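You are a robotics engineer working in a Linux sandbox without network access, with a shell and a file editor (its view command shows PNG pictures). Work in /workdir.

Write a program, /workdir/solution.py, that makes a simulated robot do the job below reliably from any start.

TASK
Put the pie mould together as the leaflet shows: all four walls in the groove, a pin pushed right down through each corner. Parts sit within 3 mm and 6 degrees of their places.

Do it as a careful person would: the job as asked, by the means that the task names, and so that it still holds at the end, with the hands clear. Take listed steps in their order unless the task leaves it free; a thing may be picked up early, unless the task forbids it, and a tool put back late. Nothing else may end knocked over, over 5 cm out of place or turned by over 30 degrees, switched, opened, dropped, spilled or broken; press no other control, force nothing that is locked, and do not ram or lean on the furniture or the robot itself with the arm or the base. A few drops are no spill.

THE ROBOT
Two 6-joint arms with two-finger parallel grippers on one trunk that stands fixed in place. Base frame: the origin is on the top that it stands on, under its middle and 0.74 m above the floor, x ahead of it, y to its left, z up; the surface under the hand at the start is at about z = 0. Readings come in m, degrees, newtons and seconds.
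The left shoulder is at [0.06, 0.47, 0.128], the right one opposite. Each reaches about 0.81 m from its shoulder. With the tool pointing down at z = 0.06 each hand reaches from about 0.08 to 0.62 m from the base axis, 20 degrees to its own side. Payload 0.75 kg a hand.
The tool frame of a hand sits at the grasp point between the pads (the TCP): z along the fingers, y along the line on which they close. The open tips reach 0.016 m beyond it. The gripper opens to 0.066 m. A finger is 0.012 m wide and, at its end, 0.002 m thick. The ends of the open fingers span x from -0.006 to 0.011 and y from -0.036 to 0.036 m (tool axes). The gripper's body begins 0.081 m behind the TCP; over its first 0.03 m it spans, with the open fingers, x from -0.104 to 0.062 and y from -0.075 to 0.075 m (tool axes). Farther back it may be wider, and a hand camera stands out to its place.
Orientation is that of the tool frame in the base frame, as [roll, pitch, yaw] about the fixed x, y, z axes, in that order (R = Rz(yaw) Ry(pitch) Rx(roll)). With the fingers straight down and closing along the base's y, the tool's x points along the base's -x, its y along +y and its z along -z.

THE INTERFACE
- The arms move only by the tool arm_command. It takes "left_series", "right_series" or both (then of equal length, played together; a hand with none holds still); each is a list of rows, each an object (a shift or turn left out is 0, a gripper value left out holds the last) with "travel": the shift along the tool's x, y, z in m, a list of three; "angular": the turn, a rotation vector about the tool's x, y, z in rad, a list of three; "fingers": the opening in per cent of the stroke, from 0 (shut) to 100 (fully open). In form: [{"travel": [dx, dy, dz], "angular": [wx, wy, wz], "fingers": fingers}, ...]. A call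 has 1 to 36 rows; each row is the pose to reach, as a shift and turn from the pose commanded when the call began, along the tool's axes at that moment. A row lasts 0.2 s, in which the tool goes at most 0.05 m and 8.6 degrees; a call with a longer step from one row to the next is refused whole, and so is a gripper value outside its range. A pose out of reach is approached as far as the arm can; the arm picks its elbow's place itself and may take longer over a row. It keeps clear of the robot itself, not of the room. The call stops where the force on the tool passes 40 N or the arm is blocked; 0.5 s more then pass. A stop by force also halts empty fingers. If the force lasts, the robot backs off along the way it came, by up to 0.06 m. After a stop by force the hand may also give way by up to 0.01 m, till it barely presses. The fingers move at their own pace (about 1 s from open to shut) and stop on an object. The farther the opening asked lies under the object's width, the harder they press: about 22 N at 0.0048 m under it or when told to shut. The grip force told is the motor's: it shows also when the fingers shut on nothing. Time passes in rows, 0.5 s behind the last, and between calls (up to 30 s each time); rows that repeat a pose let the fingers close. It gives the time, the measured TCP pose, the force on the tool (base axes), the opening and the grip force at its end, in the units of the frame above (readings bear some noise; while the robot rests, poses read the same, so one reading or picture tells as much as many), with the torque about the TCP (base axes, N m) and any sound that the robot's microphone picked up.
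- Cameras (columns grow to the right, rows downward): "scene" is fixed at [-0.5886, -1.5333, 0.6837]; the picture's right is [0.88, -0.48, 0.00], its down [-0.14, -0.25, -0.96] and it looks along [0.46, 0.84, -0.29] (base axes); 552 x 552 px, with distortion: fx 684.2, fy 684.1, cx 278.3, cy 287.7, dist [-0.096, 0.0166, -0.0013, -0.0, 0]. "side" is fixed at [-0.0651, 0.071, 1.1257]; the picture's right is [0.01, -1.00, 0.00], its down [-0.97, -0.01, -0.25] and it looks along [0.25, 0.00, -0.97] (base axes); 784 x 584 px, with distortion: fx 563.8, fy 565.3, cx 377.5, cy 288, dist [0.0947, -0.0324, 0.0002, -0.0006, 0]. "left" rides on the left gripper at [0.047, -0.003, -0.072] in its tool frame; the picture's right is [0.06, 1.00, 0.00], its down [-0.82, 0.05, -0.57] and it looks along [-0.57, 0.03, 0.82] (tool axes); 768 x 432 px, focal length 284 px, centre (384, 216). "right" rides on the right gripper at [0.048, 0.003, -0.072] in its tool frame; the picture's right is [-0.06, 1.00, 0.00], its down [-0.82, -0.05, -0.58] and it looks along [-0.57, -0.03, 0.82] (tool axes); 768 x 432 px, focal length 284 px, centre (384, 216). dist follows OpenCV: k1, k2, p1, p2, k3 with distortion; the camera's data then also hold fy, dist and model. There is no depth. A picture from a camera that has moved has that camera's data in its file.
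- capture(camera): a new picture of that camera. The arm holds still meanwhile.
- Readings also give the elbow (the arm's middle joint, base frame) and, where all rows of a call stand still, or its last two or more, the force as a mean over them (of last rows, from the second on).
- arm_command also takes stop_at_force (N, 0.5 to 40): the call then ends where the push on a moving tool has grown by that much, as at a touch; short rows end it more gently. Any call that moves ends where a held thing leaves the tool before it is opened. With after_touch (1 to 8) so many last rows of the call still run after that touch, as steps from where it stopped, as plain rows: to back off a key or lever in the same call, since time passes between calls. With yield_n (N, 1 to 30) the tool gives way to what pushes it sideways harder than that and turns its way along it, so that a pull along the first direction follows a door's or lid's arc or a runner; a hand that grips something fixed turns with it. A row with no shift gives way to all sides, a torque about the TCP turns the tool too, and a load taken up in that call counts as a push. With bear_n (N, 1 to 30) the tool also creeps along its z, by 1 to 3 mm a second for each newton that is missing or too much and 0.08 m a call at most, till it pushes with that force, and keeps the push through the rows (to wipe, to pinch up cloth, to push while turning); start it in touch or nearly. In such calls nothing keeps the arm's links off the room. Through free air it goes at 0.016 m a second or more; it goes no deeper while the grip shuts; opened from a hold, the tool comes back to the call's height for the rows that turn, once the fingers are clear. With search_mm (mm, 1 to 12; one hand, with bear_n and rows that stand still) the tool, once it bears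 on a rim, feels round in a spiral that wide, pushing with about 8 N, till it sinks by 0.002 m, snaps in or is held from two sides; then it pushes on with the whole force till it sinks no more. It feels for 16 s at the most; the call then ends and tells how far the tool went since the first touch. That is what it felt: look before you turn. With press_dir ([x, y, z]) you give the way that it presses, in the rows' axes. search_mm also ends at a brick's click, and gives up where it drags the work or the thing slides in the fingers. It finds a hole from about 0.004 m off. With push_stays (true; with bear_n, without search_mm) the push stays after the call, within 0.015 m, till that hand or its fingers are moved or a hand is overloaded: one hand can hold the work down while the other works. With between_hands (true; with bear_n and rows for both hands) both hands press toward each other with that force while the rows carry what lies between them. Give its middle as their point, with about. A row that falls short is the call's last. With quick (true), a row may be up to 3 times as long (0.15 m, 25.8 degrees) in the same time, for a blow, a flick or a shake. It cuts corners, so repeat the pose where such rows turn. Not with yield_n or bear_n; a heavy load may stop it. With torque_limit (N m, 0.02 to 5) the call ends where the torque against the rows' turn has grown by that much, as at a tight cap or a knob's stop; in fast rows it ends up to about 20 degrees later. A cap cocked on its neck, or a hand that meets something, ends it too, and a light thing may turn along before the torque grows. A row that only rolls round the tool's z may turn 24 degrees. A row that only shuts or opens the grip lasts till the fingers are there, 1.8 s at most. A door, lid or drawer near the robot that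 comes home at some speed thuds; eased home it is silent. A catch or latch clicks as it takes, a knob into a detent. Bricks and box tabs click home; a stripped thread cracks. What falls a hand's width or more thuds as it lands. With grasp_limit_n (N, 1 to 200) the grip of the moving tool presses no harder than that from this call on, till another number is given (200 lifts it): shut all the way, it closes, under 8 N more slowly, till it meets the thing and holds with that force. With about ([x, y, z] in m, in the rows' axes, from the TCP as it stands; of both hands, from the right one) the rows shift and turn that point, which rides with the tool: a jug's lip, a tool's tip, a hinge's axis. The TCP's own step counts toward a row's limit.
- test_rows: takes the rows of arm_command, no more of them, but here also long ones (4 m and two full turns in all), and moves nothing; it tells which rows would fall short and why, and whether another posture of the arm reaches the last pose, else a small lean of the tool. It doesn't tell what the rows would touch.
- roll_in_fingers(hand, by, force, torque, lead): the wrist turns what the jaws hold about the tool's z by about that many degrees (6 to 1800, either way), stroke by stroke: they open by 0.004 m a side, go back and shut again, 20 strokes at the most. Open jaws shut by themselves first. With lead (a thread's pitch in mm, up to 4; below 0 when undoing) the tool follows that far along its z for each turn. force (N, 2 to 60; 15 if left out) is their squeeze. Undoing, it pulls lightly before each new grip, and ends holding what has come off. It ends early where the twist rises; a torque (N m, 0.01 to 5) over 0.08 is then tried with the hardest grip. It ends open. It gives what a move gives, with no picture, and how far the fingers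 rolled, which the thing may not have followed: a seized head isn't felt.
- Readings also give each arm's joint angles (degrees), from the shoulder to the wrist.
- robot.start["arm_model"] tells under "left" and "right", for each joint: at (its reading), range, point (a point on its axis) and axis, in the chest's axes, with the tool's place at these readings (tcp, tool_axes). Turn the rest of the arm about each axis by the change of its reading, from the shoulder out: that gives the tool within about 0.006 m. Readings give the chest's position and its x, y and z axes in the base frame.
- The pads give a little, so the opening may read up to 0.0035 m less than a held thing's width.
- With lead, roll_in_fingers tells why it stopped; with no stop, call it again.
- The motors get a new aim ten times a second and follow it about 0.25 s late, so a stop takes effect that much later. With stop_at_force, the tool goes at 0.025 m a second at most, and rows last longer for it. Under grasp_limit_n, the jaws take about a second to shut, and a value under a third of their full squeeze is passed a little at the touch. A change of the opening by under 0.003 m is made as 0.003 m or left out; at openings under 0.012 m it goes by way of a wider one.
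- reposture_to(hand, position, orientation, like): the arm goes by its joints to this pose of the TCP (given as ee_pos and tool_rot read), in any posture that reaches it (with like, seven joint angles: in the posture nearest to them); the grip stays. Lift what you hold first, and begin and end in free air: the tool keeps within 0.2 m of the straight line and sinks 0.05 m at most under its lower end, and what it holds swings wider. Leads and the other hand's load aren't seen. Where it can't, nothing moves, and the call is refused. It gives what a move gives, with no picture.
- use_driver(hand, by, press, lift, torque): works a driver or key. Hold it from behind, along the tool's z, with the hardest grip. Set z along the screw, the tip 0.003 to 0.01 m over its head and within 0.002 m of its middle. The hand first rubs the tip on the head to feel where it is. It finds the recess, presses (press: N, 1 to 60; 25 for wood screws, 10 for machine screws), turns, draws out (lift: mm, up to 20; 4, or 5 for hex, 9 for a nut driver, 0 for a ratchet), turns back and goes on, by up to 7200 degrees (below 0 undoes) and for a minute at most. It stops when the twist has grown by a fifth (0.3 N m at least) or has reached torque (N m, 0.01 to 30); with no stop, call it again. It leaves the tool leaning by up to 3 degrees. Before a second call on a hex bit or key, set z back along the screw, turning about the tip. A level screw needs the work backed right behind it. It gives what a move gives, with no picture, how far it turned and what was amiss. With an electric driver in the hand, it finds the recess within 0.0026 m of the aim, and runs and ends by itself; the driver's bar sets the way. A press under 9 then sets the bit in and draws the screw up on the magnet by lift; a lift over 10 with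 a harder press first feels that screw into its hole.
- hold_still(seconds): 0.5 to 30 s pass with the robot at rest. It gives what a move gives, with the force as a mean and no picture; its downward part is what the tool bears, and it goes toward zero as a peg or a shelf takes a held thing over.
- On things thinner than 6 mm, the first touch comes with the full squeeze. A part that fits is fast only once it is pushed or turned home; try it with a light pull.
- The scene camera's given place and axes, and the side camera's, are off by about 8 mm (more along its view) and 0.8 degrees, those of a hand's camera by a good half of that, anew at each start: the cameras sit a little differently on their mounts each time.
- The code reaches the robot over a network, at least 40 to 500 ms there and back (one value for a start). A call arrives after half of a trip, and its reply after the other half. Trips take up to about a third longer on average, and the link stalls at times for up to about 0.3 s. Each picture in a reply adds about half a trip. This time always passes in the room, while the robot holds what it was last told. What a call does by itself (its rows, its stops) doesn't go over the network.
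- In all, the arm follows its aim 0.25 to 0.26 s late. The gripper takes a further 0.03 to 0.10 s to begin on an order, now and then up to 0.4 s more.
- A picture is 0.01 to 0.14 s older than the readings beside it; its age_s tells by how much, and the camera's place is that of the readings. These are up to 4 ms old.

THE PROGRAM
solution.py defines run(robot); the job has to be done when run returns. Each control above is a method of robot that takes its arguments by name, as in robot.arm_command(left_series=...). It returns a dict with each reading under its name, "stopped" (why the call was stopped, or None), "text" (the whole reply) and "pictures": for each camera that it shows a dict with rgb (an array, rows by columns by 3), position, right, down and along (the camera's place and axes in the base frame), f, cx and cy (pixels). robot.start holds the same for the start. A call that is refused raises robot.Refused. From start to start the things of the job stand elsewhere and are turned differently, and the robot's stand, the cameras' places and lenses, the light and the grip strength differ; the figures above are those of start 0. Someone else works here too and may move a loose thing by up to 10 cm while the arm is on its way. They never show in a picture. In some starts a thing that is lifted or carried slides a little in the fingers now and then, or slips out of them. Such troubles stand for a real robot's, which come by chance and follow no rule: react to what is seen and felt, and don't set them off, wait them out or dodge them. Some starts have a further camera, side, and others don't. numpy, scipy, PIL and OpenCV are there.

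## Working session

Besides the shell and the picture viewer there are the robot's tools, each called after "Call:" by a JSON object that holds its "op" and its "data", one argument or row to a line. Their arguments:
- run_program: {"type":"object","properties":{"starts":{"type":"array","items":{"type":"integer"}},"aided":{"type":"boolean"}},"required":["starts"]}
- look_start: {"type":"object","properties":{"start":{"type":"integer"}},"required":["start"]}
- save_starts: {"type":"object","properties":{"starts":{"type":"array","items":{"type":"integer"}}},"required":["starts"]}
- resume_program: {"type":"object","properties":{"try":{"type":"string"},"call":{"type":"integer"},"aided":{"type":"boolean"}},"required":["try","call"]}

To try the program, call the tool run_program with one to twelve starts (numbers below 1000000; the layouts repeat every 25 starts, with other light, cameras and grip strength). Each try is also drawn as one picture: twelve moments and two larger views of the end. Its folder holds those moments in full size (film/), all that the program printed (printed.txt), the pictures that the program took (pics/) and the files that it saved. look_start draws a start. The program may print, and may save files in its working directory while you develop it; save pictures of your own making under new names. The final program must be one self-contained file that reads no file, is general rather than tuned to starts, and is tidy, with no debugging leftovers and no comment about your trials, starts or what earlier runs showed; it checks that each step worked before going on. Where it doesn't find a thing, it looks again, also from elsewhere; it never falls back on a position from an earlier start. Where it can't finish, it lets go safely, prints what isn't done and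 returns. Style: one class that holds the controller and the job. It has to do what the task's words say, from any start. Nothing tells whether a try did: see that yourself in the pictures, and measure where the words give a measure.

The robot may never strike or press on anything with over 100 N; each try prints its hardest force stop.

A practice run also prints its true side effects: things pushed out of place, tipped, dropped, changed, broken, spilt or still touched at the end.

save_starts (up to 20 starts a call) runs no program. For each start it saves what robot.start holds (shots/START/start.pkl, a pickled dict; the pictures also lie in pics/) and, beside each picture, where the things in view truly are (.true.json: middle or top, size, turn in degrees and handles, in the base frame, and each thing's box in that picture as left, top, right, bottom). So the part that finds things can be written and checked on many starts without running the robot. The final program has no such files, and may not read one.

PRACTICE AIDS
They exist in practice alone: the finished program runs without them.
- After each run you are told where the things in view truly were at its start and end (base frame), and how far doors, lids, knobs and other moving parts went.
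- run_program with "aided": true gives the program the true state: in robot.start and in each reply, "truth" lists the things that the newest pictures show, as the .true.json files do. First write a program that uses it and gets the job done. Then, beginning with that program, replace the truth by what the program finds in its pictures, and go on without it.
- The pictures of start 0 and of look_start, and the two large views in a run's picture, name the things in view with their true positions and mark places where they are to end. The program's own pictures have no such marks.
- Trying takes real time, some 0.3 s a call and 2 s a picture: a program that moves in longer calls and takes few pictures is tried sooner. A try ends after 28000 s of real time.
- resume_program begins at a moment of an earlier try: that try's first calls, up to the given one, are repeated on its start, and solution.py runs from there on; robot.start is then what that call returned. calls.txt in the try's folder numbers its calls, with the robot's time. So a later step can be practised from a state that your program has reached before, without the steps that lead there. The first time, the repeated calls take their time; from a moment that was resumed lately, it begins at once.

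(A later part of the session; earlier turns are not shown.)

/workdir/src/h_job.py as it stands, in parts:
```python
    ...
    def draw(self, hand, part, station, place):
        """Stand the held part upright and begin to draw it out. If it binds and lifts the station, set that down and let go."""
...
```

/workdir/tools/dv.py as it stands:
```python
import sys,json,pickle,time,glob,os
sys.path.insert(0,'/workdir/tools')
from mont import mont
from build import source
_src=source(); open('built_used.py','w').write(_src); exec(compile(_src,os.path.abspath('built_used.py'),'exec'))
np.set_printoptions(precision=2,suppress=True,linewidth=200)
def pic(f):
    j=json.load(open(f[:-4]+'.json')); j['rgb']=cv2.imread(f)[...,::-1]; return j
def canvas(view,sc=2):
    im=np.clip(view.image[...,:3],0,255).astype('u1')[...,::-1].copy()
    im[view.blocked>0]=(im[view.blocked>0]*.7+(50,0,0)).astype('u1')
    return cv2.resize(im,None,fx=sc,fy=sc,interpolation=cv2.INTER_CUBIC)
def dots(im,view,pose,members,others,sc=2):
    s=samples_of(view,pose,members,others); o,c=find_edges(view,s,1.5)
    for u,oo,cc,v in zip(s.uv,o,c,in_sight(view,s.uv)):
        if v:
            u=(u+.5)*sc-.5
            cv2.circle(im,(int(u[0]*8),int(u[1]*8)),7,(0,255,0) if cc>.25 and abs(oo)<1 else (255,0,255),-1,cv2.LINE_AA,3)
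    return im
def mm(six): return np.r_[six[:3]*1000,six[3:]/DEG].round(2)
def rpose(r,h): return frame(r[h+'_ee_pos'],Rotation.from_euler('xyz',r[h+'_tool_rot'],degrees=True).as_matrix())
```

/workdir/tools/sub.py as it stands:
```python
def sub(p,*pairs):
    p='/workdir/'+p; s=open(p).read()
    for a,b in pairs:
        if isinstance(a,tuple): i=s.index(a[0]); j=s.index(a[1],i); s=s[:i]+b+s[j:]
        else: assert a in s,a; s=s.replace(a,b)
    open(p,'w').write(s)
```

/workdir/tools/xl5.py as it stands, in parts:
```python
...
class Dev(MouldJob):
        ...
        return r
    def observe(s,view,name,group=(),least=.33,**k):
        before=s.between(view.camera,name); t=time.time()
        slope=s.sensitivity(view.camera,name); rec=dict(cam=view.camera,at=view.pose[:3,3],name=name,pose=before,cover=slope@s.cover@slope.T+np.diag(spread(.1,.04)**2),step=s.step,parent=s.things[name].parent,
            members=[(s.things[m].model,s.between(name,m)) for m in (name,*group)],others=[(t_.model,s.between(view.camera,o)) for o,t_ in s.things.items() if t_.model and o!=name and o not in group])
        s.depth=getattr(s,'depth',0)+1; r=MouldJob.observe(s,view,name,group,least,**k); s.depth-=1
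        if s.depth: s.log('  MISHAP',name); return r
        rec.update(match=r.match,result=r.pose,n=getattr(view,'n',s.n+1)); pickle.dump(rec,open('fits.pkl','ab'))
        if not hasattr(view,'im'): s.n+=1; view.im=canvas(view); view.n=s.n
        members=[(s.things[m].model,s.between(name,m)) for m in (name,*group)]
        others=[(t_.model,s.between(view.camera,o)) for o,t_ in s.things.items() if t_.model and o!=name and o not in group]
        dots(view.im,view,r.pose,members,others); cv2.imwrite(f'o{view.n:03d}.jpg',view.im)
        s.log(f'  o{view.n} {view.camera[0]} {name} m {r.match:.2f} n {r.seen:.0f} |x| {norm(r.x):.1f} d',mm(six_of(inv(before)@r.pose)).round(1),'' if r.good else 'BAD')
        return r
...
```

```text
  File "/workdir/runs/044_start124/built_used.py", line 1181, in slide_base
    self.approach(hand, 'base', lambda: self.pose('base') @ lip, (0.1, 0.05, 0.018), opening=0.011)
    ~~~~~~~~~~~~~^^^^^^^^^^^^^^^^^^^^^^^^^^^^^^^^^^^^^^^^^^^^^^^^^^^^^^^^^^^^^^^^^^^^^^^^^^^^^^^^^^
  File "/workdir/runs/044_start124/built_used.py", line 1051, in approach
    return self.inspect(hand, station, parts, first=True) & self.descend(hand, station, goal, heights[1:], parts)
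           ~~~~~~~~~~~~^^^^^^^^^^^^^^^^^^^^^^^^^^^^^^^^^^
  File "/workdir/tools/xl5.py", line 58, in inspect
    r=MouldJob.inspect(s,hand,station,parts,*a,**k)
  File "/workdir/runs/044_start124/built_used.py", line 1030, in inspect
    self.locate(view, station)
    ~~~~~~~~~~~^^^^^^^^^^^^^^^
  File "/workdir/runs/044_start124/built_used.py", line 1005, in locate
    if self.observe(view, station, group, max(0.28, rival), [] if station == 'base' else [(frame(), SHOVE)]).good:
       ~~~~~~~~~~~~^^^^^^^^^^^^^^^^^^^^^^^^^^^^^^^^^^^^^^^^^^^^^^^^^^^^^^^^^^^^^^^^^^^^^^^^^^^^^^^^^^^^^^^^^
TypeError: Dev.observe() takes from 3 to 5 positional arguments but 6 were given

start 125: the program crashed; ended at 44 s after 15 calls; force stops 0; side effects: none; picture: runs/044_start125/film.png
truly, at the start (base frame, m): mould base middle [0.159, 0.019, 0.007], turned 88.0 degrees; short mould wall middle [0.26, -0.29, 0.052], turned -61.0 degrees; long mould wall middle [0.132, 0.275, 0.052], turned -81.0 degrees; short mould wall middle [0.312, -0.261, 0.052], turned -61.0 degrees; long mould wall middle [0.191, 0.285, 0.052], turned -81.0 degrees; corner pin middle [0.042, -0.1, 0.058], turned -95.0 degrees; corner pin middle [0.035, -0.145, 0.058], turned -95.0 degrees; corner pin middle [0.031, -0.19, 0.058], turned -95.0 degrees; corner pin middle [0.027, -0.237, 0.058], turned -95.0 degrees; narrow rack middle [0.286, -0.276, 0.015], turned -61.0 degrees; wide rack middle [0.161, 0.28, 0.015], turned -81.0 degrees; leaflet middle [0.491, -0.119, 0.133], turned -94.0 degrees
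truly, at the end (base frame, m): mould base middle [0.159, 0.019, 0.007], turned 88.0 degrees; short mould wall middle [0.26, -0.29, 0.052], turned -61.0 degrees; long mould wall middle [0.132, 0.275, 0.052], turned -81.0 degrees; short mould wall middle [0.312, -0.261, 0.052], turned -61.0 degrees; long mould wall middle [0.191, 0.285, 0.052], turned -81.0 degrees; corner pin middle [0.042, -0.1, 0.058], turned -95.0 degrees; corner pin middle [0.035, -0.145, 0.058], turned -95.0 degrees; corner pin middle [0.031, -0.19, 0.058], turned -95.0 degrees; corner pin middle [0.027, -0.237, 0.058], turned -95.0 degrees; pin block middle [0.034, -0.169, 0.018], turned -95.0 degrees; wide rack middle [0.161, 0.28, 0.015], turned -81.0 degrees; narrow rack middle [0.286, -0.276, 0.015], turned -61.0 degrees; leaflet middle [0.491, -0.119, 0.133], turned -94.0 degrees
~~^^
  File "/workdir/runs/044_start125/built_used.py", line 1493, in run
    done = any(self.attempt(self.assemble) for _ in range(PATIENCE))
  File "/workdir/runs/044_start125/built_used.py", line 1493, in <genexpr>
    done = any(self.attempt(self.assemble) for _ in range(PATIENCE))
               ~~~~~~~~~~~~^^^^^^^^^^^^^^^
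  File "/workdir/tools/xl5.py", line 76, in attempt
    return MouldJob.attempt(s,step if step==s.back_off else g,*a)
           ~~~~~~~~~~~~~~~~^^^^^^^^^^^^^^^^^^^^^^^^^^^^^^^^^^^^^^
  File "/workdir/runs/044_start125/built_used.py", line 1484, in attempt
    step(*arguments)
    ~~~~^^^^^^^^^^^^
  File "/workdir/tools/xl5.py", line 71, in g
    try: step(*a)
         ~~~~^^^^
  File "/workdir/runs/044_start125/built_used.py", line 1450, in assemble
    self.install(*self.vacancies()[0])
    ~~~~~~~~~~~~^^^^^^^^^^^^^^^^^^^^^^
  File "/workdir/tools/inj.py", line 23, in install
    Dev.install(s,model,seat)
    ~~~~~~~~~~~^^^^^^^^^^^^^^
  File "/workdir/runs/044_start125/built_used.py", line 1431, in install
    self.slide_base(*plan)
    ~~~~~~~~~~~~~~~^^^^^^^
  File "/workdir/tools/xl5.py", line 87, in g
    s.step=n; s.log('>>',n,*[x for x in a if isinstance(x,(str,list))],f'#{s.robot.calls}'); r=f(s,*a,**k)
                                                                                               ~^^^^^^^^^^
  File "/workdir/runs/044_start125/built_used.py", line 1181, in slide_base
    self.approach(hand, 'base', lambda: self.pose('base') @ lip, (0.1, 0.05, 0.018), opening=0.011)
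    ~~~~~~~~~~~~~^^^^^^^^^^^^^^^^^^^^^^^^^^^^^^^^^^^^^^^^^^^^^^^^^^^^^^^^^^^^^^^^^^^^^^^^^^^^^^^^^^
  File "/workdir/runs/044_start125/built_used.py", line 1051, in approach
    return self.inspect(hand, station, parts, first=True) & self.descend(hand, station, goal, heights[1:], parts)
           ~~~~~~~~~~~~^^^^^^^^^^^^^^^^^^^^^^^^^^^^^^^^^^
  File "/workdir/tools/xl5.py", line 58, in inspect
    r=MouldJob.inspect(s,hand,station,parts,*a,**k)
  File "/workdir/runs/044_start125/built_used.py", line 1030, in inspect
    self.locate(view, station)
    ~~~~~~~~~~~^^^^^^^^^^^^^^^
  File "/workdir/runs/044_start125/built_used.py", line 1005, in locate
    if self.observe(view, station, group, max(0.28, rival), [] if station == 'base' else [(frame(), SHOVE)]).good:
       ~~~~~~~~~~~~^^^^^^^^^^^^^^^^^^^^^^^^^^^^^^^^^^^^^^^^^^^^^^^^^^^^^^^^^^^^^^^^^^^^^^^^^^^^^^^^^^^^^^^^^
TypeError: Dev.observe() takes from 3 to 5 positional arguments but 6 were given

start 126: the program crashed; ended at 45 s after 14 calls; force stops 0; side effects: none; picture: runs/044_start126/film.png
truly, at the start (base frame, m): mould base middle [0.175, 0.012, 0.007], turned 36.0 degrees; short mould wall middle [0.285, -0.249, 0.052], turned -93.0 degrees; long mould wall middle [0.221, 0.307, 0.052], turned -127.0 degrees; short mould wall middle [0.345, -0.252, 0.052], turned -93.0 degrees; long mould wall middle [0.27, 0.271, 0.052], turned -127.0 degrees; corner pin middle [0.1, -0.183, 0.058], turned -106.0 degrees; corner pin middle [0.085, -0.225, 0.058], turned -106.0 degrees; corner pin middle [0.072, -0.268, 0.058], turned -106.0 degrees; corner pin middle [0.058, -0.314, 0.058], turned -106.0 degrees; leaflet middle [0.502, 0.038, 0.133], turned -95.0 degrees; narrow rack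 middle [0.315, -0.25, 0.015], turned -93.0 degrees; wide rack middle [0.246, 0.289, 0.015], turned -127.0 degrees; pin block middle [0.079, -0.248, 0.018], turned -106.0 degrees
truly, at the end (base frame, m): mould base middle [0.175, 0.012, 0.007], turned 36.0 degrees; short mould wall middle [0.285, -0.249, 0.052], turned -93.0 degrees; long mould wall middle [0.221, 0.307, 0.052], turned -127.0 degrees; short mould wall middle [0.345, -0.252, 0.052], turned -93.0 degrees; long mould wall middle [0.27, 0.271, 0.052], turned -127.0 degrees; corner pin middle [0.1, -0.183, 0.058], turned -106.0 degrees; corner pin middle [0.085, -0.225, 0.058], turned -106.0 degrees; corner pin middle [0.072, -0.268, 0.058], turned -106.0 degrees; corner pin middle [0.058, -0.314, 0.058], turned -106.0 degrees; narrow rack middle [0.315, -0.25, 0.015], turned -93.0 degrees; pin block middle [0.079, -0.248, 0.018], turned -106.0 degrees; leaflet middle [0.502, 0.038, 0.133], turned -95.0 degrees; wide rack middle [0.246, 0.289, 0.015], turned -127.0 degrees
~~^^
  File "/workdir/runs/044_start126/built_used.py", line 1493, in run
    done = any(self.attempt(self.assemble) for _ in range(PATIENCE))
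  File "/workdir/runs/044_start126/built_used.py", line 1493, in <genexpr>
    done = any(self.attempt(self.assemble) for _ in range(PATIENCE))
               ~~~~~~~~~~~~^^^^^^^^^^^^^^^
  File "/workdir/tools/xl5.py", line 76, in attempt
    return MouldJob.attempt(s,step if step==s.back_off else g,*a)
           ~~~~~~~~~~~~~~~~^^^^^^^^^^^^^^^^^^^^^^^^^^^^^^^^^^^^^^
  File "/workdir/runs/044_start126/built_used.py", line 1484, in attempt
    step(*arguments)
    ~~~~^^^^^^^^^^^^
  File "/workdir/tools/xl5.py", line 71, in g
    try: step(*a)
         ~~~~^^^^
  File "/workdir/runs/044_start126/built_used.py", line 1450, in assemble
    self.install(*self.vacancies()[0])
    ~~~~~~~~~~~~^^^^^^^^^^^^^^^^^^^^^^
  File "/workdir/tools/inj.py", line 23, in install
    Dev.install(s,model,seat)
    ~~~~~~~~~~~^^^^^^^^^^^^^^
  File "/workdir/runs/044_start126/built_used.py", line 1431, in install
    self.slide_base(*plan)
    ~~~~~~~~~~~~~~~^^^^^^^
  File "/workdir/tools/xl5.py", line 87, in g
    s.step=n; s.log('>>',n,*[x for x in a if isinstance(x,(str,list))],f'#{s.robot.calls}'); r=f(s,*a,**k)
                                                                                               ~^^^^^^^^^^
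  File "/workdir/runs/044_start126/built_used.py", line 1181, in slide_base
    self.approach(hand, 'base', lambda: self.pose('base') @ lip, (0.1, 0.05, 0.018), opening=0.011)
    ~~~~~~~~~~~~~^^^^^^^^^^^^^^^^^^^^^^^^^^^^^^^^^^^^^^^^^^^^^^^^^^^^^^^^^^^^^^^^^^^^^^^^^^^^^^^^^^
  File "/workdir/runs/044_start126/built_used.py", line 1051, in approach
    return self.inspect(hand, station, parts, first=True) & self.descend(hand, station, goal, heights[1:], parts)
           ~~~~~~~~~~~~^^^^^^^^^^^^^^^^^^^^^^^^^^^^^^^^^^
  File "/workdir/tools/xl5.py", line 58, in inspect
    r=MouldJob.inspect(s,hand,station,parts,*a,**k)
  File "/workdir/runs/044_start126/built_used.py", line 1030, in inspect
    self.locate(view, station)
    ~~~~~~~~~~~^^^^^^^^^^^^^^^
  File "/workdir/runs/044_start126/built_used.py", line 1005, in locate
    if self.observe(view, station, group, max(0.28, rival), [] if station == 'base' else [(frame(), SHOVE)]).good:
       ~~~~~~~~~~~~^^^^^^^^^^^^^^^^^^^^^^^^^^^^^^^^^^^^^^^^^^^^^^^^^^^^^^^^^^^^^^^^^^^^^^^^^^^^^^^^^^^^^^^^^
TypeError: Dev.observe() takes from 3 to 5 positional arguments but 6 were given

start 127: the program crashed; ended at 48 s after 15 calls; force stops 0; side effects: none; picture: runs/044_start127/film.png
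truly, at the start (base frame, m): mould base middle [0.244, -0.044, 0.007], turned 47.0 degrees; short mould wall middle [0.206, -0.215, 0.052], turned -91.0 degrees; long mould wall middle [0.195, 0.281, 0.052], turned -74.0 degrees; short mould wall middle [0.266, -0.216, 0.052], turned -91.0 degrees; long mould wall middle [0.253, 0.297, 0.052], turned -74.0 degrees; corner pin middle [0.011, -0.099, 0.058], turned -80.0 degrees; corner pin middle [0.016, -0.144, 0.058], turned -80.0 degrees; corner pin middle [0.024, -0.188, 0.058], turned -80.0 degrees; corner pin middle [0.032, -0.235, 0.058], turned -80.0 degrees; wide rack middle [0.224, 0.289, 0.015], turned -74.0 degrees; narrow rack middle [0.236, -0.215, 0.015], turned -91.0 degrees; leaflet middle [0.504, -0.111, 0.133], turned -92.0 degrees; pin block middle [0.021, -0.167, 0.018], turned -80.0 degrees
truly, at the end (base frame, m): mould base middle [0.244, -0.044, 0.007], turned 47.0 degrees; short mould wall middle [0.206, -0.215, 0.052], turned -91.0 degrees; long mould wall middle [0.195, 0.281, 0.052], turned -74.0 degrees; short mould wall middle [0.266, -0.216, 0.052], turned -91.0 degrees; long mould wall middle [0.253, 0.297, 0.052], turned -74.0 degrees; corner pin middle [0.011, -0.099, 0.058], turned -80.0 degrees; corner pin middle [0.016, -0.144, 0.058], turned -80.0 degrees; corner pin middle [0.024, -0.188, 0.058], turned -80.0 degrees; corner pin middle [0.032, -0.235, 0.058], turned -80.0 degrees; narrow rack middle [0.236, -0.215, 0.015], turned -91.0 degrees; leaflet middle [0.504, -0.111, 0.133], turned -92.0 degrees; pin block middle [0.021, -0.167, 0.018], turned -80.0 degrees; wide rack middle [0.224, 0.289, 0.015], turned -74.0 degrees
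~~^^
  File "/workdir/runs/044_start127/built_used.py", line 1493, in run
    done = any(self.attempt(self.assemble) for _ in range(PATIENCE))
  File "/workdir/runs/044_start127/built_used.py", line 1493, in <genexpr>
    done = any(self.attempt(self.assemble) for _ in range(PATIENCE))
               ~~~~~~~~~~~~^^^^^^^^^^^^^^^
  File "/workdir/tools/xl5.py", line 76, in attempt
    return MouldJob.attempt(s,step if step==s.back_off else g,*a)
           ~~~~~~~~~~~~~~~~^^^^^^^^^^^^^^^^^^^^^^^^^^^^^^^^^^^^^^
  File "/workdir/runs/044_start127/built_used.py", line 1484, in attempt
    step(*arguments)
    ~~~~^^^^^^^^^^^^
  File "/workdir/tools/xl5.py", line 71, in g
    try: step(*a)
         ~~~~^^^^
  File "/workdir/runs/044_start127/built_used.py", line 1450, in assemble
    self.install(*self.vacancies()[0])
    ~~~~~~~~~~~~^^^^^^^^^^^^^^^^^^^^^^
  File "/workdir/tools/inj.py", line 23, in install
    Dev.install(s,model,seat)
    ~~~~~~~~~~~^^^^^^^^^^^^^^
  File "/workdir/runs/044_start127/built_used.py", line 1431, in install
    self.slide_base(*plan)
    ~~~~~~~~~~~~~~~^^^^^^^
  File "/workdir/tools/xl5.py", line 87, in g
    s.step=n; s.log('>>',n,*[x for x in a if isinstance(x,(str,list))],f'#{s.robot.calls}'); r=f(s,*a,**k)
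                                                                                               ~^^^^^^^^^^
  File "/workdir/runs/044_start127/built_used.py", line 1181, in slide_base
    self.approach(hand, 'base', lambda: self.pose('base') @ lip, (0.1, 0.05, 0.018), opening=0.011)
    ~~~~~~~~~~~~~^^^^^^^^^^^^^^^^^^^^^^^^^^^^^^^^^^^^^^^^^^^^^^^^^^^^^^^^^^^^^^^^^^^^^^^^^^^^^^^^^^
  File "/workdir/runs/044_start127/built_used.py", line 1051, in approach
    return self.inspect(hand, station, parts, first=True) & self.descend(hand, station, goal, heights[1:], parts)
           ~~~~~~~~~~~~^^^^^^^^^^^^^^^^^^^^^^^^^^^^^^^^^^
  File "/workdir/tools/xl5.py", line 58, in inspect
    r=MouldJob.inspect(s,hand,station,parts,*a,**k)
  File "/workdir/runs/044_start127/built_used.py", line 1030, in inspect
    self.locate(view, station)
    ~~~~~~~~~~~^^^^^^^^^^^^^^^
  File "/workdir/runs/044_start127/built_used.py", line 1005, in locate
    if self.observe(view, station, group, max(0.28, rival), [] if station == 'base' else [(frame(), SHOVE)]).good:
       ~~~~~~~~~~~~^^^^^^^^^^^^^^^^^^^^^^^^^^^^^^^^^^^^^^^^^^^^^^^^^^^^^^^^^^^^^^^^^^^^^^^^^^^^^^^^^^^^^^^^^
TypeError: Dev.observe() takes from 3 to 5 positional arguments but 6 were given

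start 128: the program crashed; ended at 49 s after 16 calls; force stops 0; side effects: none; picture: runs/044_start128/film.png
truly, at the start (base frame, m): mould base middle [0.195, 0.041, 0.007], turned -21.0 degrees; short mould wall middle [0.148, 0.237, 0.052], turned 73.0 degrees; long mould wall middle [0.067, -0.19, 0.052], turned 103.0 degrees; short mould wall middle [0.091, 0.255, 0.052], turned 73.0 degrees; long mould wall middle [0.009, -0.203, 0.052], turned 103.0 degrees; corner pin middle [0.263, 0.25, 0.058], turned 79.0 degrees; corner pin middle [0.274, 0.294, 0.058], turned 79.0 degrees; corner pin middle [0.283, 0.338, 0.058], turned 79.0 degrees; corner pin middle [0.292, 0.385, 0.058], turned 79.0 degrees; pin block middle [0.278, 0.318, 0.018], turned 79.0 degrees; narrow rack middle [0.12, 0.246, 0.015], turned 73.0 degrees; wide rack middle [0.038, -0.196, 0.015], turned 103.0 degrees
truly, at the end (base frame, m): mould base middle [0.195, 0.041, 0.007], turned -21.0 degrees; short mould wall middle [0.148, 0.237, 0.052], turned 73.0 degrees; long mould wall middle [0.067, -0.19, 0.052], turned 103.0 degrees; short mould wall middle [0.091, 0.255, 0.052], turned 73.0 degrees; long mould wall middle [0.009, -0.203, 0.052], turned 103.0 degrees; corner pin middle [0.263, 0.25, 0.058], turned 79.0 degrees; corner pin middle [0.274, 0.294, 0.058], turned 79.0 degrees; corner pin middle [0.283, 0.338, 0.058], turned 79.0 degrees; corner pin middle [0.292, 0.385, 0.058], turned 79.0 degrees; narrow rack middle [0.12, 0.246, 0.015], turned 73.0 degrees; pin block middle [0.278, 0.318, 0.018], turned 79.0 degrees; wide rack middle [0.038, -0.196, 0.015], turned 103.0 degrees; leaflet middle [-0.199, -0.105, 0.133], turned 93.0 degrees
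~~^^
  File "/workdir/runs/044_start128/built_used.py", line 1493, in run
    done = any(self.attempt(self.assemble) for _ in range(PATIENCE))
  File "/workdir/runs/044_start128/built_used.py", line 1493, in <genexpr>
    done = any(self.attempt(self.assemble) for _ in range(PATIENCE))
               ~~~~~~~~~~~~^^^^^^^^^^^^^^^
  File "/workdir/tools/xl5.py", line 76, in attempt
    return MouldJob.attempt(s,step if step==s.back_off else g,*a)
           ~~~~~~~~~~~~~~~~^^^^^^^^^^^^^^^^^^^^^^^^^^^^^^^^^^^^^^
  File "/workdir/runs/044_start128/built_used.py", line 1484, in attempt
    step(*arguments)
    ~~~~^^^^^^^^^^^^
  File "/workdir/tools/xl5.py", line 71, in g
    try: step(*a)
         ~~~~^^^^
  File "/workdir/runs/044_start128/built_used.py", line 1450, in assemble
    self.install(*self.vacancies()[0])
    ~~~~~~~~~~~~^^^^^^^^^^^^^^^^^^^^^^
  File "/workdir/tools/inj.py", line 23, in install
    Dev.install(s,model,seat)
    ~~~~~~~~~~~^^^^^^^^^^^^^^
  File "/workdir/runs/044_start128/built_used.py", line 1431, in install
    self.slide_base(*plan)
    ~~~~~~~~~~~~~~~^^^^^^^
  File "/workdir/tools/xl5.py", line 87, in g
    s.step=n; s.log('>>',n,*[x for x in a if isinstance(x,(str,list))],f'#{s.robot.calls}'); r=f(s,*a,**k)
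                                                                                               ~^^^^^^^^^^
  File "/workdir/runs/044_start128/built_used.py", line 1181, in slide_base
    self.approach(hand, 'base', lambda: self.pose('base') @ lip, (0.1, 0.05, 0.018), opening=0.011)
    ~~~~~~~~~~~~~^^^^^^^^^^^^^^^^^^^^^^^^^^^^^^^^^^^^^^^^^^^^^^^^^^^^^^^^^^^^^^^^^^^^^^^^^^^^^^^^^^
  File "/workdir/runs/044_start128/built_used.py", line 1051, in approach
    return self.inspect(hand, station, parts, first=True) & self.descend(hand, station, goal, heights[1:], parts)
           ~~~~~~~~~~~~^^^^^^^^^^^^^^^^^^^^^^^^^^^^^^^^^^
  File "/workdir/tools/xl5.py", line 58, in inspect
    r=MouldJob.inspect(s,hand,station,parts,*a,**k)
  File "/workdir/runs/044_start128/built_used.py", line 1030, in inspect
    self.locate(view, station)
    ~~~~~~~~~~~^^^^^^^^^^^^^^^
  File "/workdir/runs/044_start128/built_used.py", line 1005, in locate
    if self.observe(view, station, group, max(0.28, rival), [] if station == 'base' else [(frame(), SHOVE)]).good:
       ~~~~~~~~~~~~^^^^^^^^^^^^^^^^^^^^^^^^^^^^^^^^^^^^^^^^^^^^^^^^^^^^^^^^^^^^^^^^^^^^^^^^^^^^^^^^^^^^^^^^^
TypeError: Dev.observe() takes from 3 to 5 positional arguments but 6 were given

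start 129: the program crashed; ended at 51 s after 16 calls; force stops 0; side effects: none; picture: runs/044_start129/film.png
truly, at the start (base frame, m): mould base middle [0.224, 0.051, 0.007], turned -63.0 degrees; short mould wall middle [0.089, 0.261, 0.052], turned 70.0 degrees; long mould wall middle [0.151, -0.222, 0.052], turned 90.0 degrees; short mould wall middle [0.032, 0.282, 0.052], turned 70.0 degrees; long mould wall middle [0.091, -0.221, 0.052], turned 90.0 degrees; corner pin middle [0.226, 0.257, 0.058], turned 75.0 degrees; corner pin middle [0.241, 0.299, 0.058], turned 75.0 degrees; corner pin middle [0.253, 0.343, 0.058], turned 75.0 degrees; corner pin middle [0.266, 0.389, 0.058], turned 75.0 degrees; pin block middle [0.246, 0.323, 0.018], turned 75.0 degrees; wide rack middle [0.121, -0.221, 0.015], turned 90.0 degrees; narrow rack middle [0.061, 0.271, 0.015], turned 70.0 degrees
truly, at the end (base frame, m): mould base middle [0.224, 0.051, 0.007], turned -63.0 degrees; short mould wall middle [0.089, 0.261, 0.052], turned 70.0 degrees; long mould wall middle [0.151, -0.222, 0.052], turned 90.0 degrees; short mould wall middle [0.032, 0.282, 0.052], turned 70.0 degrees; long mould wall middle [0.091, -0.221, 0.052], turned 90.0 degrees; corner pin middle [0.226, 0.257, 0.058], turned 75.0 degrees; corner pin middle [0.241, 0.299, 0.058], turned 75.0 degrees; corner pin middle [0.253, 0.343, 0.058], turned 75.0 degrees; corner pin middle [0.266, 0.389, 0.058], turned 75.0 degrees; wide rack middle [0.121, -0.221, 0.015], turned 90.0 degrees; narrow rack middle [0.061, 0.271, 0.015], turned 70.0 degrees; pin block middle [0.246, 0.323, 0.018], turned 75.0 degrees; leaflet middle [-0.2, 0.073, 0.133], turned 89.0 degrees
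~~^^
  File "/workdir/runs/044_start129/built_used.py", line 1493, in run
    done = any(self.attempt(self.assemble) for _ in range(PATIENCE))
  File "/workdir/runs/044_start129/built_used.py", line 1493, in <genexpr>
    done = any(self.attempt(self.assemble) for _ in range(PATIENCE))
               ~~~~~~~~~~~~^^^^^^^^^^^^^^^
  File "/workdir/tools/xl5.py", line 76, in attempt
    return MouldJob.attempt(s,step if step==s.back_off else g,*a)
           ~~~~~~~~~~~~~~~~^^^^^^^^^^^^^^^^^^^^^^^^^^^^^^^^^^^^^^
  File "/workdir/runs/044_start129/built_used.py", line 1484, in attempt
    step(*arguments)
    ~~~~^^^^^^^^^^^^
  File "/workdir/tools/xl5.py", line 71, in g
    try: step(*a)
         ~~~~^^^^
  File "/workdir/runs/044_start129/built_used.py", line 1450, in assemble
    self.install(*self.vacancies()[0])
    ~~~~~~~~~~~~^^^^^^^^^^^^^^^^^^^^^^
  File "/workdir/tools/inj.py", line 23, in install
    Dev.install(s,model,seat)
    ~~~~~~~~~~~^^^^^^^^^^^^^^
  File "/workdir/runs/044_start129/built_used.py", line 1431, in install
    self.slide_base(*plan)
    ~~~~~~~~~~~~~~~^^^^^^^
  File "/workdir/tools/xl5.py", line 87, in g
    s.step=n; s.log('>>',n,*[x for x in a if isinstance(x,(str,list))],f'#{s.robot.calls}'); r=f(s,*a,**k)
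                                                                                               ~^^^^^^^^^^
  File "/workdir/runs/044_start129/built_used.py", line 1181, in slide_base
    self.approach(hand, 'base', lambda: self.pose('base') @ lip, (0.1, 0.05, 0.018), opening=0.011)
    ~~~~~~~~~~~~~^^^^^^^^^^^^^^^^^^^^^^^^^^^^^^^^^^^^^^^^^^^^^^^^^^^^^^^^^^^^^^^^^^^^^^^^^^^^^^^^^^
  File "/workdir/runs/044_start129/built_used.py", line 1051, in approach
    return self.inspect(hand, station, parts, first=True) & self.descend(hand, station, goal, heights[1:], parts)
           ~~~~~~~~~~~~^^^^^^^^^^^^^^^^^^^^^^^^^^^^^^^^^^
  File "/workdir/tools/xl5.py", line 58, in inspect
    r=MouldJob.inspect(s,hand,station,parts,*a,**k)
  File "/workdir/runs/044_start129/built_used.py", line 1030, in inspect
    self.locate(view, station)
    ~~~~~~~~~~~^^^^^^^^^^^^^^^
  File "/workdir/runs/044_start129/built_used.py", line 1005, in locate
    if self.observe(view, station, group, max(0.28, rival), [] if station == 'base' else [(frame(), SHOVE)]).good:
       ~~~~~~~~~~~~^^^^^^^^^^^^^^^^^^^^^^^^^^^^^^^^^^^^^^^^^^^^^^^^^^^^^^^^^^^^^^^^^^^^^^^^^^^^^^^^^^^^^^^^^
TypeError: Dev.observe() takes from 3 to 5 positional arguments but 6 were given

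start 130: the program crashed; ended at 52 s after 15 calls; force stops 0; side effects: none; picture: runs/044_start130/film.png
truly, at the start (base frame, m): mould base middle [0.191, -0.005, 0.007], turned 34.0 degrees; short mould wall middle [0.007, 0.223, 0.052], turned 77.0 degrees; long mould wall middle [0.25, -0.264, 0.052], turned 100.0 degrees; short mould wall middle [-0.051, 0.237, 0.052], turned 77.0 degrees; long mould wall middle [0.191, -0.274, 0.052], turned 100.0 degrees; corner pin middle [0.32, 0.203, 0.058], turned 105.0 degrees; corner pin middle [0.311, 0.248, 0.058], turned 105.0 degrees; corner pin middle [0.3, 0.291, 0.058], turned 105.0 degrees; corner pin middle [0.288, 0.337, 0.058], turned 105.0 degrees; pin block middle [0.304, 0.27, 0.018], turned 105.0 degrees; wide rack middle [0.221, -0.269, 0.015], turned 100.0 degrees; narrow rack middle [-0.022, 0.23, 0.015], turned 77.0 degrees
truly, at the end (base frame, m): mould base middle [0.191, -0.005, 0.007], turned 34.0 degrees; short mould wall middle [0.007, 0.223, 0.052], turned 77.0 degrees; long mould wall middle [0.25, -0.264, 0.052], turned 100.0 degrees; short mould wall middle [-0.051, 0.237, 0.052], turned 77.0 degrees; long mould wall middle [0.191, -0.274, 0.052], turned 100.0 degrees; corner pin middle [0.32, 0.203, 0.058], turned 105.0 degrees; corner pin middle [0.311, 0.248, 0.058], turned 105.0 degrees; corner pin middle [0.3, 0.291, 0.058], turned 105.0 degrees; corner pin middle [0.288, 0.337, 0.058], turned 105.0 degrees; wide rack middle [0.221, -0.269, 0.015], turned 100.0 degrees; pin block middle [0.304, 0.27, 0.018], turned 105.0 degrees; narrow rack middle [-0.022, 0.23, 0.015], turned 77.0 degrees; leaflet middle [-0.167, -0.091, 0.133], turned 92.0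 degrees
~~^^
  File "/workdir/runs/044_start130/built_used.py", line 1493, in run
    done = any(self.attempt(self.assemble) for _ in range(PATIENCE))
  File "/workdir/runs/044_start130/built_used.py", line 1493, in <genexpr>
    done = any(self.attempt(self.assemble) for _ in range(PATIENCE))
               ~~~~~~~~~~~~^^^^^^^^^^^^^^^
  File "/workdir/tools/xl5.py", line 76, in attempt
    return MouldJob.attempt(s,step if step==s.back_off else g,*a)
           ~~~~~~~~~~~~~~~~^^^^^^^^^^^^^^^^^^^^^^^^^^^^^^^^^^^^^^
  File "/workdir/runs/044_start130/built_used.py", line 1484, in attempt
    step(*arguments)
    ~~~~^^^^^^^^^^^^
  File "/workdir/tools/xl5.py", line 71, in g
    try: step(*a)
         ~~~~^^^^
  File "/workdir/runs/044_start130/built_used.py", line 1450, in assemble
    self.install(*self.vacancies()[0])
    ~~~~~~~~~~~~^^^^^^^^^^^^^^^^^^^^^^
  File "/workdir/tools/inj.py", line 23, in install
    Dev.install(s,model,seat)
    ~~~~~~~~~~~^^^^^^^^^^^^^^
  File "/workdir/runs/044_start130/built_used.py", line 1431, in install
    self.slide_base(*plan)
    ~~~~~~~~~~~~~~~^^^^^^^
  File "/workdir/tools/xl5.py", line 87, in g
    s.step=n; s.log('>>',n,*[x for x in a if isinstance(x,(str,list))],f'#{s.robot.calls}'); r=f(s,*a,**k)
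                                                                                               ~^^^^^^^^^^
  File "/workdir/runs/044_start130/built_used.py", line 1181, in slide_base
    self.approach(hand, 'base', lambda: self.pose('base') @ lip, (0.1, 0.05, 0.018), opening=0.011)
    ~~~~~~~~~~~~~^^^^^^^^^^^^^^^^^^^^^^^^^^^^^^^^^^^^^^^^^^^^^^^^^^^^^^^^^^^^^^^^^^^^^^^^^^^^^^^^^^
  File "/workdir/runs/044_start130/built_used.py", line 1051, in approach
    return self.inspect(hand, station, parts, first=True) & self.descend(hand, station, goal, heights[1:], parts)
           ~~~~~~~~~~~~^^^^^^^^^^^^^^^^^^^^^^^^^^^^^^^^^^
  File "/workdir/tools/xl5.py", line 58, in inspect
    r=MouldJob.inspect(s,hand,station,parts,*a,**k)
  File "/workdir/runs/044_start130/built_used.py", line 1030, in inspect
    self.locate(view, station)
    ~~~~~~~~~~~^^^^^^^^^^^^^^^
  File "/workdir/runs/044_start130/built_used.py", line 1005, in locate
    if self.observe(view, station, group, max(0.28, rival), [] if station == 'base' else [(frame(), SHOVE)]).good:
       ~~~~~~~~~~~~^^^^^^^^^^^^^^^^^^^^^^^^^^^^^^^^^^^^^^^^^^^^^^^^^^^^^^^^^^^^^^^^^^^^^^^^^^^^^^^^^^^^^^^^^
TypeError: Dev.observe() takes from 3 to 5 positional arguments but 6 were given

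start 131: the program crashed; ended at 52 s after 15 calls; force stops 0; side effects: none; picture: runs/044_start131/film.png
truly, at the start (base frame, m): mould base middle [0.22, -0.022, 0.007], turned -34.0 degrees; short mould wall middle [0.085, 0.186, 0.052], turned 111.0 degrees; long mould wall middle [0.119, -0.235, 0.052], turned 123.0 degrees; short mould wall middle [0.029, 0.164, 0.052], turned 111.0 degrees; long mould wall middle [0.069, -0.268, 0.052], turned 123.0 degrees; corner pin middle [0.223, 0.236, 0.058], turned 82.0 degrees; corner pin middle [0.232, 0.28, 0.058], turned 82.0 degrees; corner pin middle [0.238, 0.325, 0.058], turned 82.0 degrees; corner pin middle [0.244, 0.372, 0.058], turned 82.0 degrees; pin block middle [0.233, 0.304, 0.018], turned 82.0 degrees; narrow rack middle [0.057, 0.175, 0.015], turned 111.0 degrees; wide rack middle [0.094, -0.251, 0.015], turned 123.0 degrees
truly, at the end (base frame, m): mould base middle [0.22, -0.022, 0.007], turned -34.0 degrees; short mould wall middle [0.085, 0.186, 0.052], turned 111.0 degrees; long mould wall middle [0.119, -0.235, 0.052], turned 123.0 degrees; short mould wall middle [0.029, 0.164, 0.052], turned 111.0 degrees; long mould wall middle [0.069, -0.268, 0.052], turned 123.0 degrees; corner pin middle [0.223, 0.236, 0.058], turned 82.0 degrees; corner pin middle [0.232, 0.28, 0.058], turned 82.0 degrees; corner pin middle [0.238, 0.325, 0.058], turned 82.0 degrees; corner pin middle [0.244, 0.372, 0.058], turned 82.0 degrees; narrow rack middle [0.057, 0.175, 0.015], turned 111.0 degrees; pin block middle [0.233, 0.304, 0.018], turned 82.0 degrees; wide rack middle [0.094, -0.251, 0.015], turned 123.0 degrees; leaflet middle [-0.17, 0.133, 0.133], turned 89.0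 degrees
~~^^
  File "/workdir/runs/044_start131/built_used.py", line 1493, in run
    done = any(self.attempt(self.assemble) for _ in range(PATIENCE))
  File "/workdir/runs/044_start131/built_used.py", line 1493, in <genexpr>
    done = any(self.attempt(self.assemble) for _ in range(PATIENCE))
               ~~~~~~~~~~~~^^^^^^^^^^^^^^^
  File "/workdir/tools/xl5.py", line 76, in attempt
    return MouldJob.attempt(s,step if step==s.back_off else g,*a)
           ~~~~~~~~~~~~~~~~^^^^^^^^^^^^^^^^^^^^^^^^^^^^^^^^^^^^^^
  File "/workdir/runs/044_start131/built_used.py", line 1484, in attempt
    step(*arguments)
    ~~~~^^^^^^^^^^^^
  File "/workdir/tools/xl5.py", line 71, in g
    try: step(*a)
         ~~~~^^^^
  File "/workdir/runs/044_start131/built_used.py", line 1450, in assemble
    self.install(*self.vacancies()[0])
    ~~~~~~~~~~~~^^^^^^^^^^^^^^^^^^^^^^
  File "/workdir/tools/inj.py", line 23, in install
    Dev.install(s,model,seat)
    ~~~~~~~~~~~^^^^^^^^^^^^^^
  File "/workdir/runs/044_start131/built_used.py", line 1431, in install
    self.slide_base(*plan)
    ~~~~~~~~~~~~~~~^^^^^^^
  File "/workdir/tools/xl5.py", line 87, in g
    s.step=n; s.log('>>',n,*[x for x in a if isinstance(x,(str,list))],f'#{s.robot.calls}'); r=f(s,*a,**k)
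                                                                                               ~^^^^^^^^^^
  File "/workdir/runs/044_start131/built_used.py", line 1181, in slide_base
    self.approach(hand, 'base', lambda: self.pose('base') @ lip, (0.1, 0.05, 0.018), opening=0.011)
    ~~~~~~~~~~~~~^^^^^^^^^^^^^^^^^^^^^^^^^^^^^^^^^^^^^^^^^^^^^^^^^^^^^^^^^^^^^^^^^^^^^^^^^^^^^^^^^^
  File "/workdir/runs/044_start131/built_used.py", line 1051, in approach
    return self.inspect(hand, station, parts, first=True) & self.descend(hand, station, goal, heights[1:], parts)
           ~~~~~~~~~~~~^^^^^^^^^^^^^^^^^^^^^^^^^^^^^^^^^^
  File "/workdir/tools/xl5.py", line 58, in inspect
    r=MouldJob.inspect(s,hand,station,parts,*a,**k)
  File "/workdir/runs/044_start131/built_used.py", line 1030, in inspect
    self.locate(view, station)
    ~~~~~~~~~~~^^^^^^^^^^^^^^^
  File "/workdir/runs/044_start131/built_used.py", line 1005, in locate
    if self.observe(view, station, group, max(0.28, rival), [] if station == 'base' else [(frame(), SHOVE)]).good:
       ~~~~~~~~~~~~^^^^^^^^^^^^^^^^^^^^^^^^^^^^^^^^^^^^^^^^^^^^^^^^^^^^^^^^^^^^^^^^^^^^^^^^^^^^^^^^^^^^^^^^^
TypeError: Dev.observe() takes from 3 to 5 positional arguments but 6 were given

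start 132: the program crashed; ended at 53 s after 16 calls; force stops 0; side effects: none; picture: runs/044_start132/film.png
truly, at the start (base frame, m): mould base middle [0.219, 0.001, 0.007], turned 167.0 degrees; short mould wall middle [0.05, 0.167, 0.052], turned 86.0 degrees; long mould wall middle [0.057, -0.182, 0.052], turned 90.0 degrees; short mould wall middle [-0.01, 0.171, 0.052], turned 86.0 degrees; long mould wall middle [-0.003, -0.182, 0.052], turned 90.0 degrees; corner pin middle [0.297, 0.144, 0.058], turned 110.0 degrees; corner pin middle [0.284, 0.187, 0.058], turned 110.0 degrees; corner pin middle [0.269, 0.229, 0.058], turned 110.0 degrees; corner pin middle [0.252, 0.274, 0.058], turned 110.0 degrees; pin block middle [0.275, 0.209, 0.018], turned 110.0 degrees; wide rack middle [0.027, -0.182, 0.015], turned 90.0 degrees; narrow rack middle [0.02, 0.169, 0.015], turned 86.0 degrees
truly, at the end (base frame, m): mould base middle [0.219, 0.001, 0.007], turned 167.0 degrees; short mould wall middle [0.05, 0.167, 0.052], turned 86.0 degrees; long mould wall middle [0.057, -0.182, 0.052], turned 90.0 degrees; short mould wall middle [-0.01, 0.171, 0.052], turned 86.0 degrees; long mould wall middle [-0.003, -0.182, 0.052], turned 90.0 degrees; corner pin middle [0.297, 0.144, 0.058], turned 110.0 degrees; corner pin middle [0.284, 0.187, 0.058], turned 110.0 degrees; corner pin middle [0.269, 0.229, 0.058], turned 110.0 degrees; corner pin middle [0.252, 0.274, 0.058], turned 110.0 degrees; pin block middle [0.275, 0.209, 0.018], turned 110.0 degrees; narrow rack middle [0.02, 0.169, 0.015], turned 86.0 degrees; wide rack middle [0.027, -0.182, 0.015], turned 90.0 degrees; leaflet middle [-0.17, -0.05, 0.133], turned 86.0 degrees
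~~^^
  File "/workdir/runs/044_start132/built_used.py", line 1493, in run
    done = any(self.attempt(self.assemble) for _ in range(PATIENCE))
  File "/workdir/runs/044_start132/built_used.py", line 1493, in <genexpr>
    done = any(self.attempt(self.assemble) for _ in range(PATIENCE))
               ~~~~~~~~~~~~^^^^^^^^^^^^^^^
  File "/workdir/tools/xl5.py", line 76, in attempt
    return MouldJob.attempt(s,step if step==s.back_off else g,*a)
           ~~~~~~~~~~~~~~~~^^^^^^^^^^^^^^^^^^^^^^^^^^^^^^^^^^^^^^
  File "/workdir/runs/044_start132/built_used.py", line 1484, in attempt
    step(*arguments)
    ~~~~^^^^^^^^^^^^
  File "/workdir/tools/xl5.py", line 71, in g
    try: step(*a)
         ~~~~^^^^
  File "/workdir/runs/044_start132/built_used.py", line 1450, in assemble
    self.install(*self.vacancies()[0])
    ~~~~~~~~~~~~^^^^^^^^^^^^^^^^^^^^^^
  File "/workdir/tools/inj.py", line 23, in install
    Dev.install(s,model,seat)
    ~~~~~~~~~~~^^^^^^^^^^^^^^
  File "/workdir/runs/044_start132/built_used.py", line 1431, in install
    self.slide_base(*plan)
    ~~~~~~~~~~~~~~~^^^^^^^
  File "/workdir/tools/xl5.py", line 87, in g
    s.step=n; s.log('>>',n,*[x for x in a if isinstance(x,(str,list))],f'#{s.robot.calls}'); r=f(s,*a,**k)
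                                                                                               ~^^^^^^^^^^
  File "/workdir/runs/044_start132/built_used.py", line 1181, in slide_base
    self.approach(hand, 'base', lambda: self.pose('base') @ lip, (0.1, 0.05, 0.018), opening=0.011)
    ~~~~~~~~~~~~~^^^^^^^^^^^^^^^^^^^^^^^^^^^^^^^^^^^^^^^^^^^^^^^^^^^^^^^^^^^^^^^^^^^^^^^^^^^^^^^^^^
  File "/workdir/runs/044_start132/built_used.py", line 1051, in approach
    return self.inspect(hand, station, parts, first=True) & self.descend(hand, station, goal, heights[1:], parts)
           ~~~~~~~~~~~~^^^^^^^^^^^^^^^^^^^^^^^^^^^^^^^^^^
  File "/workdir/tools/xl5.py", line 58, in inspect
    r=MouldJob.inspect(s,hand,station,parts,*a,**k)
  File "/workdir/runs/044_start132/built_used.py", line 1030, in inspect
    self.locate(view, station)
    ~~~~~~~~~~~^^^^^^^^^^^^^^^
  File "/workdir/runs/044_start132/built_used.py", line 1005, in locate
    if self.observe(view, station, group, max(0.28, rival), [] if station == 'base' else [(frame(), SHOVE)]).good:
       ~~~~~~~~~~~~^^^^^^^^^^^^^^^^^^^^^^^^^^^^^^^^^^^^^^^^^^^^^^^^^^^^^^^^^^^^^^^^^^^^^^^^^^^^^^^^^^^^^^^^^
TypeError: Dev.observe() takes from 3 to 5 positional arguments but 6 were given

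start 133: the program crashed; ended at 53 s after 16 calls; force stops 0; side effects: none; picture: runs/044_start133/film.png
truly, at the start (base frame, m): mould base middle [0.197, 0.101, 0.007], turned -5.0 degrees; short mould wall middle [0.1, 0.272, 0.052], turned 95.0 degrees; long mould wall middle [0.072, -0.167, 0.052], turned 123.0 degrees; short mould wall middle [0.041, 0.267, 0.052], turned 95.0 degrees; long mould wall middle [0.022, -0.2, 0.052], turned 123.0 degrees; corner pin middle [0.227, 0.207, 0.058], turned 89.0 degrees; corner pin middle [0.231, 0.252, 0.058], turned 89.0 degrees; corner pin middle [0.232, 0.297, 0.058], turned 89.0 degrees; corner pin middle [0.232, 0.344, 0.058], turned 89.0 degrees; pin block middle [0.23, 0.276, 0.018], turned 89.0 degrees; wide rack middle [0.047, -0.183, 0.015], turned 123.0 degrees; narrow rack middle [0.07, 0.269, 0.015], turned 95.0 degrees
truly, at the end (base frame, m): mould base middle [0.197, 0.101, 0.007], turned -5.0 degrees; short mould wall middle [0.1, 0.272, 0.052], turned 95.0 degrees; long mould wall middle [0.072, -0.167, 0.052], turned 123.0 degrees; short mould wall middle [0.041, 0.267, 0.052], turned 95.0 degrees; long mould wall middle [0.022, -0.2, 0.052], turned 123.0 degrees; corner pin middle [0.227, 0.207, 0.058], turned 89.0 degrees; corner pin middle [0.231, 0.252, 0.058], turned 89.0 degrees; corner pin middle [0.232, 0.297, 0.058], turned 89.0 degrees; corner pin middle [0.232, 0.344, 0.058], turned 89.0 degrees; pin block middle [0.23, 0.276, 0.018], turned 89.0 degrees; narrow rack middle [0.07, 0.269, 0.015], turned 95.0 degrees; wide rack middle [0.047, -0.183, 0.015], turned 123.0 degrees; leaflet middle [-0.198, 0.002, 0.133], turned 95.0 degrees
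~~^^
  File "/workdir/runs/044_start133/built_used.py", line 1493, in run
    done = any(self.attempt(self.assemble) for _ in range(PATIENCE))
  File "/workdir/runs/044_start133/built_used.py", line 1493, in <genexpr>
    done = any(self.attempt(self.assemble) for _ in range(PATIENCE))
               ~~~~~~~~~~~~^^^^^^^^^^^^^^^
  File "/workdir/tools/xl5.py", line 76, in attempt
    return MouldJob.attempt(s,step if step==s.back_off else g,*a)
           ~~~~~~~~~~~~~~~~^^^^^^^^^^^^^^^^^^^^^^^^^^^^^^^^^^^^^^
  File "/workdir/runs/044_start133/built_used.py", line 1484, in attempt
    step(*arguments)
    ~~~~^^^^^^^^^^^^
  File "/workdir/tools/xl5.py", line 71, in g
    try: step(*a)
         ~~~~^^^^
  File "/workdir/runs/044_start133/built_used.py", line 1450, in assemble
    self.install(*self.vacancies()[0])
    ~~~~~~~~~~~~^^^^^^^^^^^^^^^^^^^^^^
  File "/workdir/tools/inj.py", line 23, in install
    Dev.install(s,model,seat)
    ~~~~~~~~~~~^^^^^^^^^^^^^^
  File "/workdir/runs/044_start133/built_used.py", line 1431, in install
    self.slide_base(*plan)
    ~~~~~~~~~~~~~~~^^^^^^^
  File "/workdir/tools/xl5.py", line 87, in g
    s.step=n; s.log('>>',n,*[x for x in a if isinstance(x,(str,list))],f'#{s.robot.calls}'); r=f(s,*a,**k)
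                                                                                               ~^^^^^^^^^^
  File "/workdir/runs/044_start133/built_used.py", line 1181, in slide_base
    self.approach(hand, 'base', lambda: self.pose('base') @ lip, (0.1, 0.05, 0.018), opening=0.011)
    ~~~~~~~~~~~~~^^^^^^^^^^^^^^^^^^^^^^^^^^^^^^^^^^^^^^^^^^^^^^^^^^^^^^^^^^^^^^^^^^^^^^^^^^^^^^^^^^
  File "/workdir/runs/044_start133/built_used.py", line 1051, in approach
    return self.inspect(hand, station, parts, first=True) & self.descend(hand, station, goal, heights[1:], parts)
           ~~~~~~~~~~~~^^^^^^^^^^^^^^^^^^^^^^^^^^^^^^^^^^
  File "/workdir/tools/xl5.py", line 58, in inspect
    r=MouldJob.inspect(s,hand,station,parts,*a,**k)
  File "/workdir/runs/044_start133/built_used.py", line 1030, in inspect
    self.locate(view, station)
    ~~~~~~~~~~~^^^^^^^^^^^^^^^
  File "/workdir/runs/044_start133/built_used.py", line 1005, in locate
    if self.observe(view, station, group, max(0.28, rival), [] if station == 'base' else [(frame(), SHOVE)]).good:
       ~~~~~~~~~~~~^^^^^^^^^^^^^^^^^^^^^^^^^^^^^^^^^^^^^^^^^^^^^^^^^^^^^^^^^^^^^^^^^^^^^^^^^^^^^^^^^^^^^^^^^
TypeError: Dev.observe() takes from 3 to 5 positional arguments but 6 were given
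```

```bash
cd /workdir; python - <<'EOF'
import sys; sys.path.insert(0,'/workdir/tools')
from sub import sub
sub('tools/xl5.py',("def observe(s,view,name,group=(),least=.33,**k):","def observe(s,view,name,group=(),least=.33,mishaps=()):"),("MouldJob.observe(s,view,name,group,least,**k)","MouldJob.observe(s,view,name,group,least,mishaps)"))
EOF
```

```text
(no output)
```

Call:
{"op": "run_program", "data": {
  "starts": [116],
  "aided": true
}}

```text
start 116: the program ran to its end; ended at 1138 s after 481 calls; force stops 0; side effects: none; picture: runs/045_start116/film.png
truly, at the start (base frame, m): mould base middle [0.153, 0.056, 0.007], turned 74.0 degrees; short mould wall middle [0.003, 0.259, 0.052], turned 61.0 degrees; long mould wall middle [0.132, -0.243, 0.052], turned 66.0 degrees; short mould wall middle [-0.05, 0.288, 0.052], turned 61.0 degrees; long mould wall middle [0.077, -0.219, 0.052], turned 66.0 degrees; corner pin middle [0.188, 0.287, 0.058], turned 70.0 degrees; corner pin middle [0.206, 0.328, 0.058], turned 70.0 degrees; corner pin middle [0.222, 0.371, 0.058], turned 70.0 degrees; corner pin middle [0.238, 0.415, 0.058], turned 70.0 degrees; pin block middle [0.213, 0.351, 0.018], turned 70.0 degrees; wide rack middle [0.104, -0.231, 0.015], turned 66.0 degrees; narrow rack middle [-0.024, 0.274, 0.015], turned 61.0 degrees
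truly, at the end (base frame, m): mould base middle [0.153, 0.056, 0.007], turned 76.0 degrees; short mould wall middle [0.13, -0.033, 0.044], turned 166.0 degrees; long mould wall middle [0.188, 0.047, 0.044], turned 75.0 degrees; short mould wall middle [0.176, 0.145, 0.044], turned 165.0 degrees; long mould wall middle [0.117, 0.064, 0.044], turned 75.0 degrees; corner pin middle [0.141, 0.153, 0.058], turned 76.0 degrees; corner pin middle [0.304, 0.109, 0.004], turned -102.0 degrees; corner pin middle [0.221, 0.372, 0.058], turned 69.0 degrees; corner pin middle [0.238, 0.417, 0.058], turned 69.0 degrees; pin block middle [0.212, 0.353, 0.018], turned 69.0 degrees; wide rack middle [0.105, -0.232, 0.015], turned 66.0 degrees
Setback: long wall 2 has slipped out of the fingers.
Setback: the mouth of the corner is not to be seen.
Setback: pin 2 has slipped out of the fingers.
Setback: pin 2 is not to be seen in the pin block.
Setback: pin 2 is not to be seen in the base.
Setback: pin 2 is not to be seen in the pin block.
Setback: pin 2 is not to be seen in the base.
Setback: pin 2 is not to be seen in the pin block.
Setback: pin 2 is not to be seen in the base.
Setback: pin 2 is not to be seen in the pin block.
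Setback: pin 2 is not to be seen in the base.
Setback: pin 2 is not to be seen in the pin block.
Setback: pin 2 is not to be seen in the base.
Setback: pin 2 is not to be seen in the pin block.
Setback: pin 2 is not to be seen in the base.
Setback: pin 2 is not to be seen in the pin block.
Not put in: pin, pin, pin.
```

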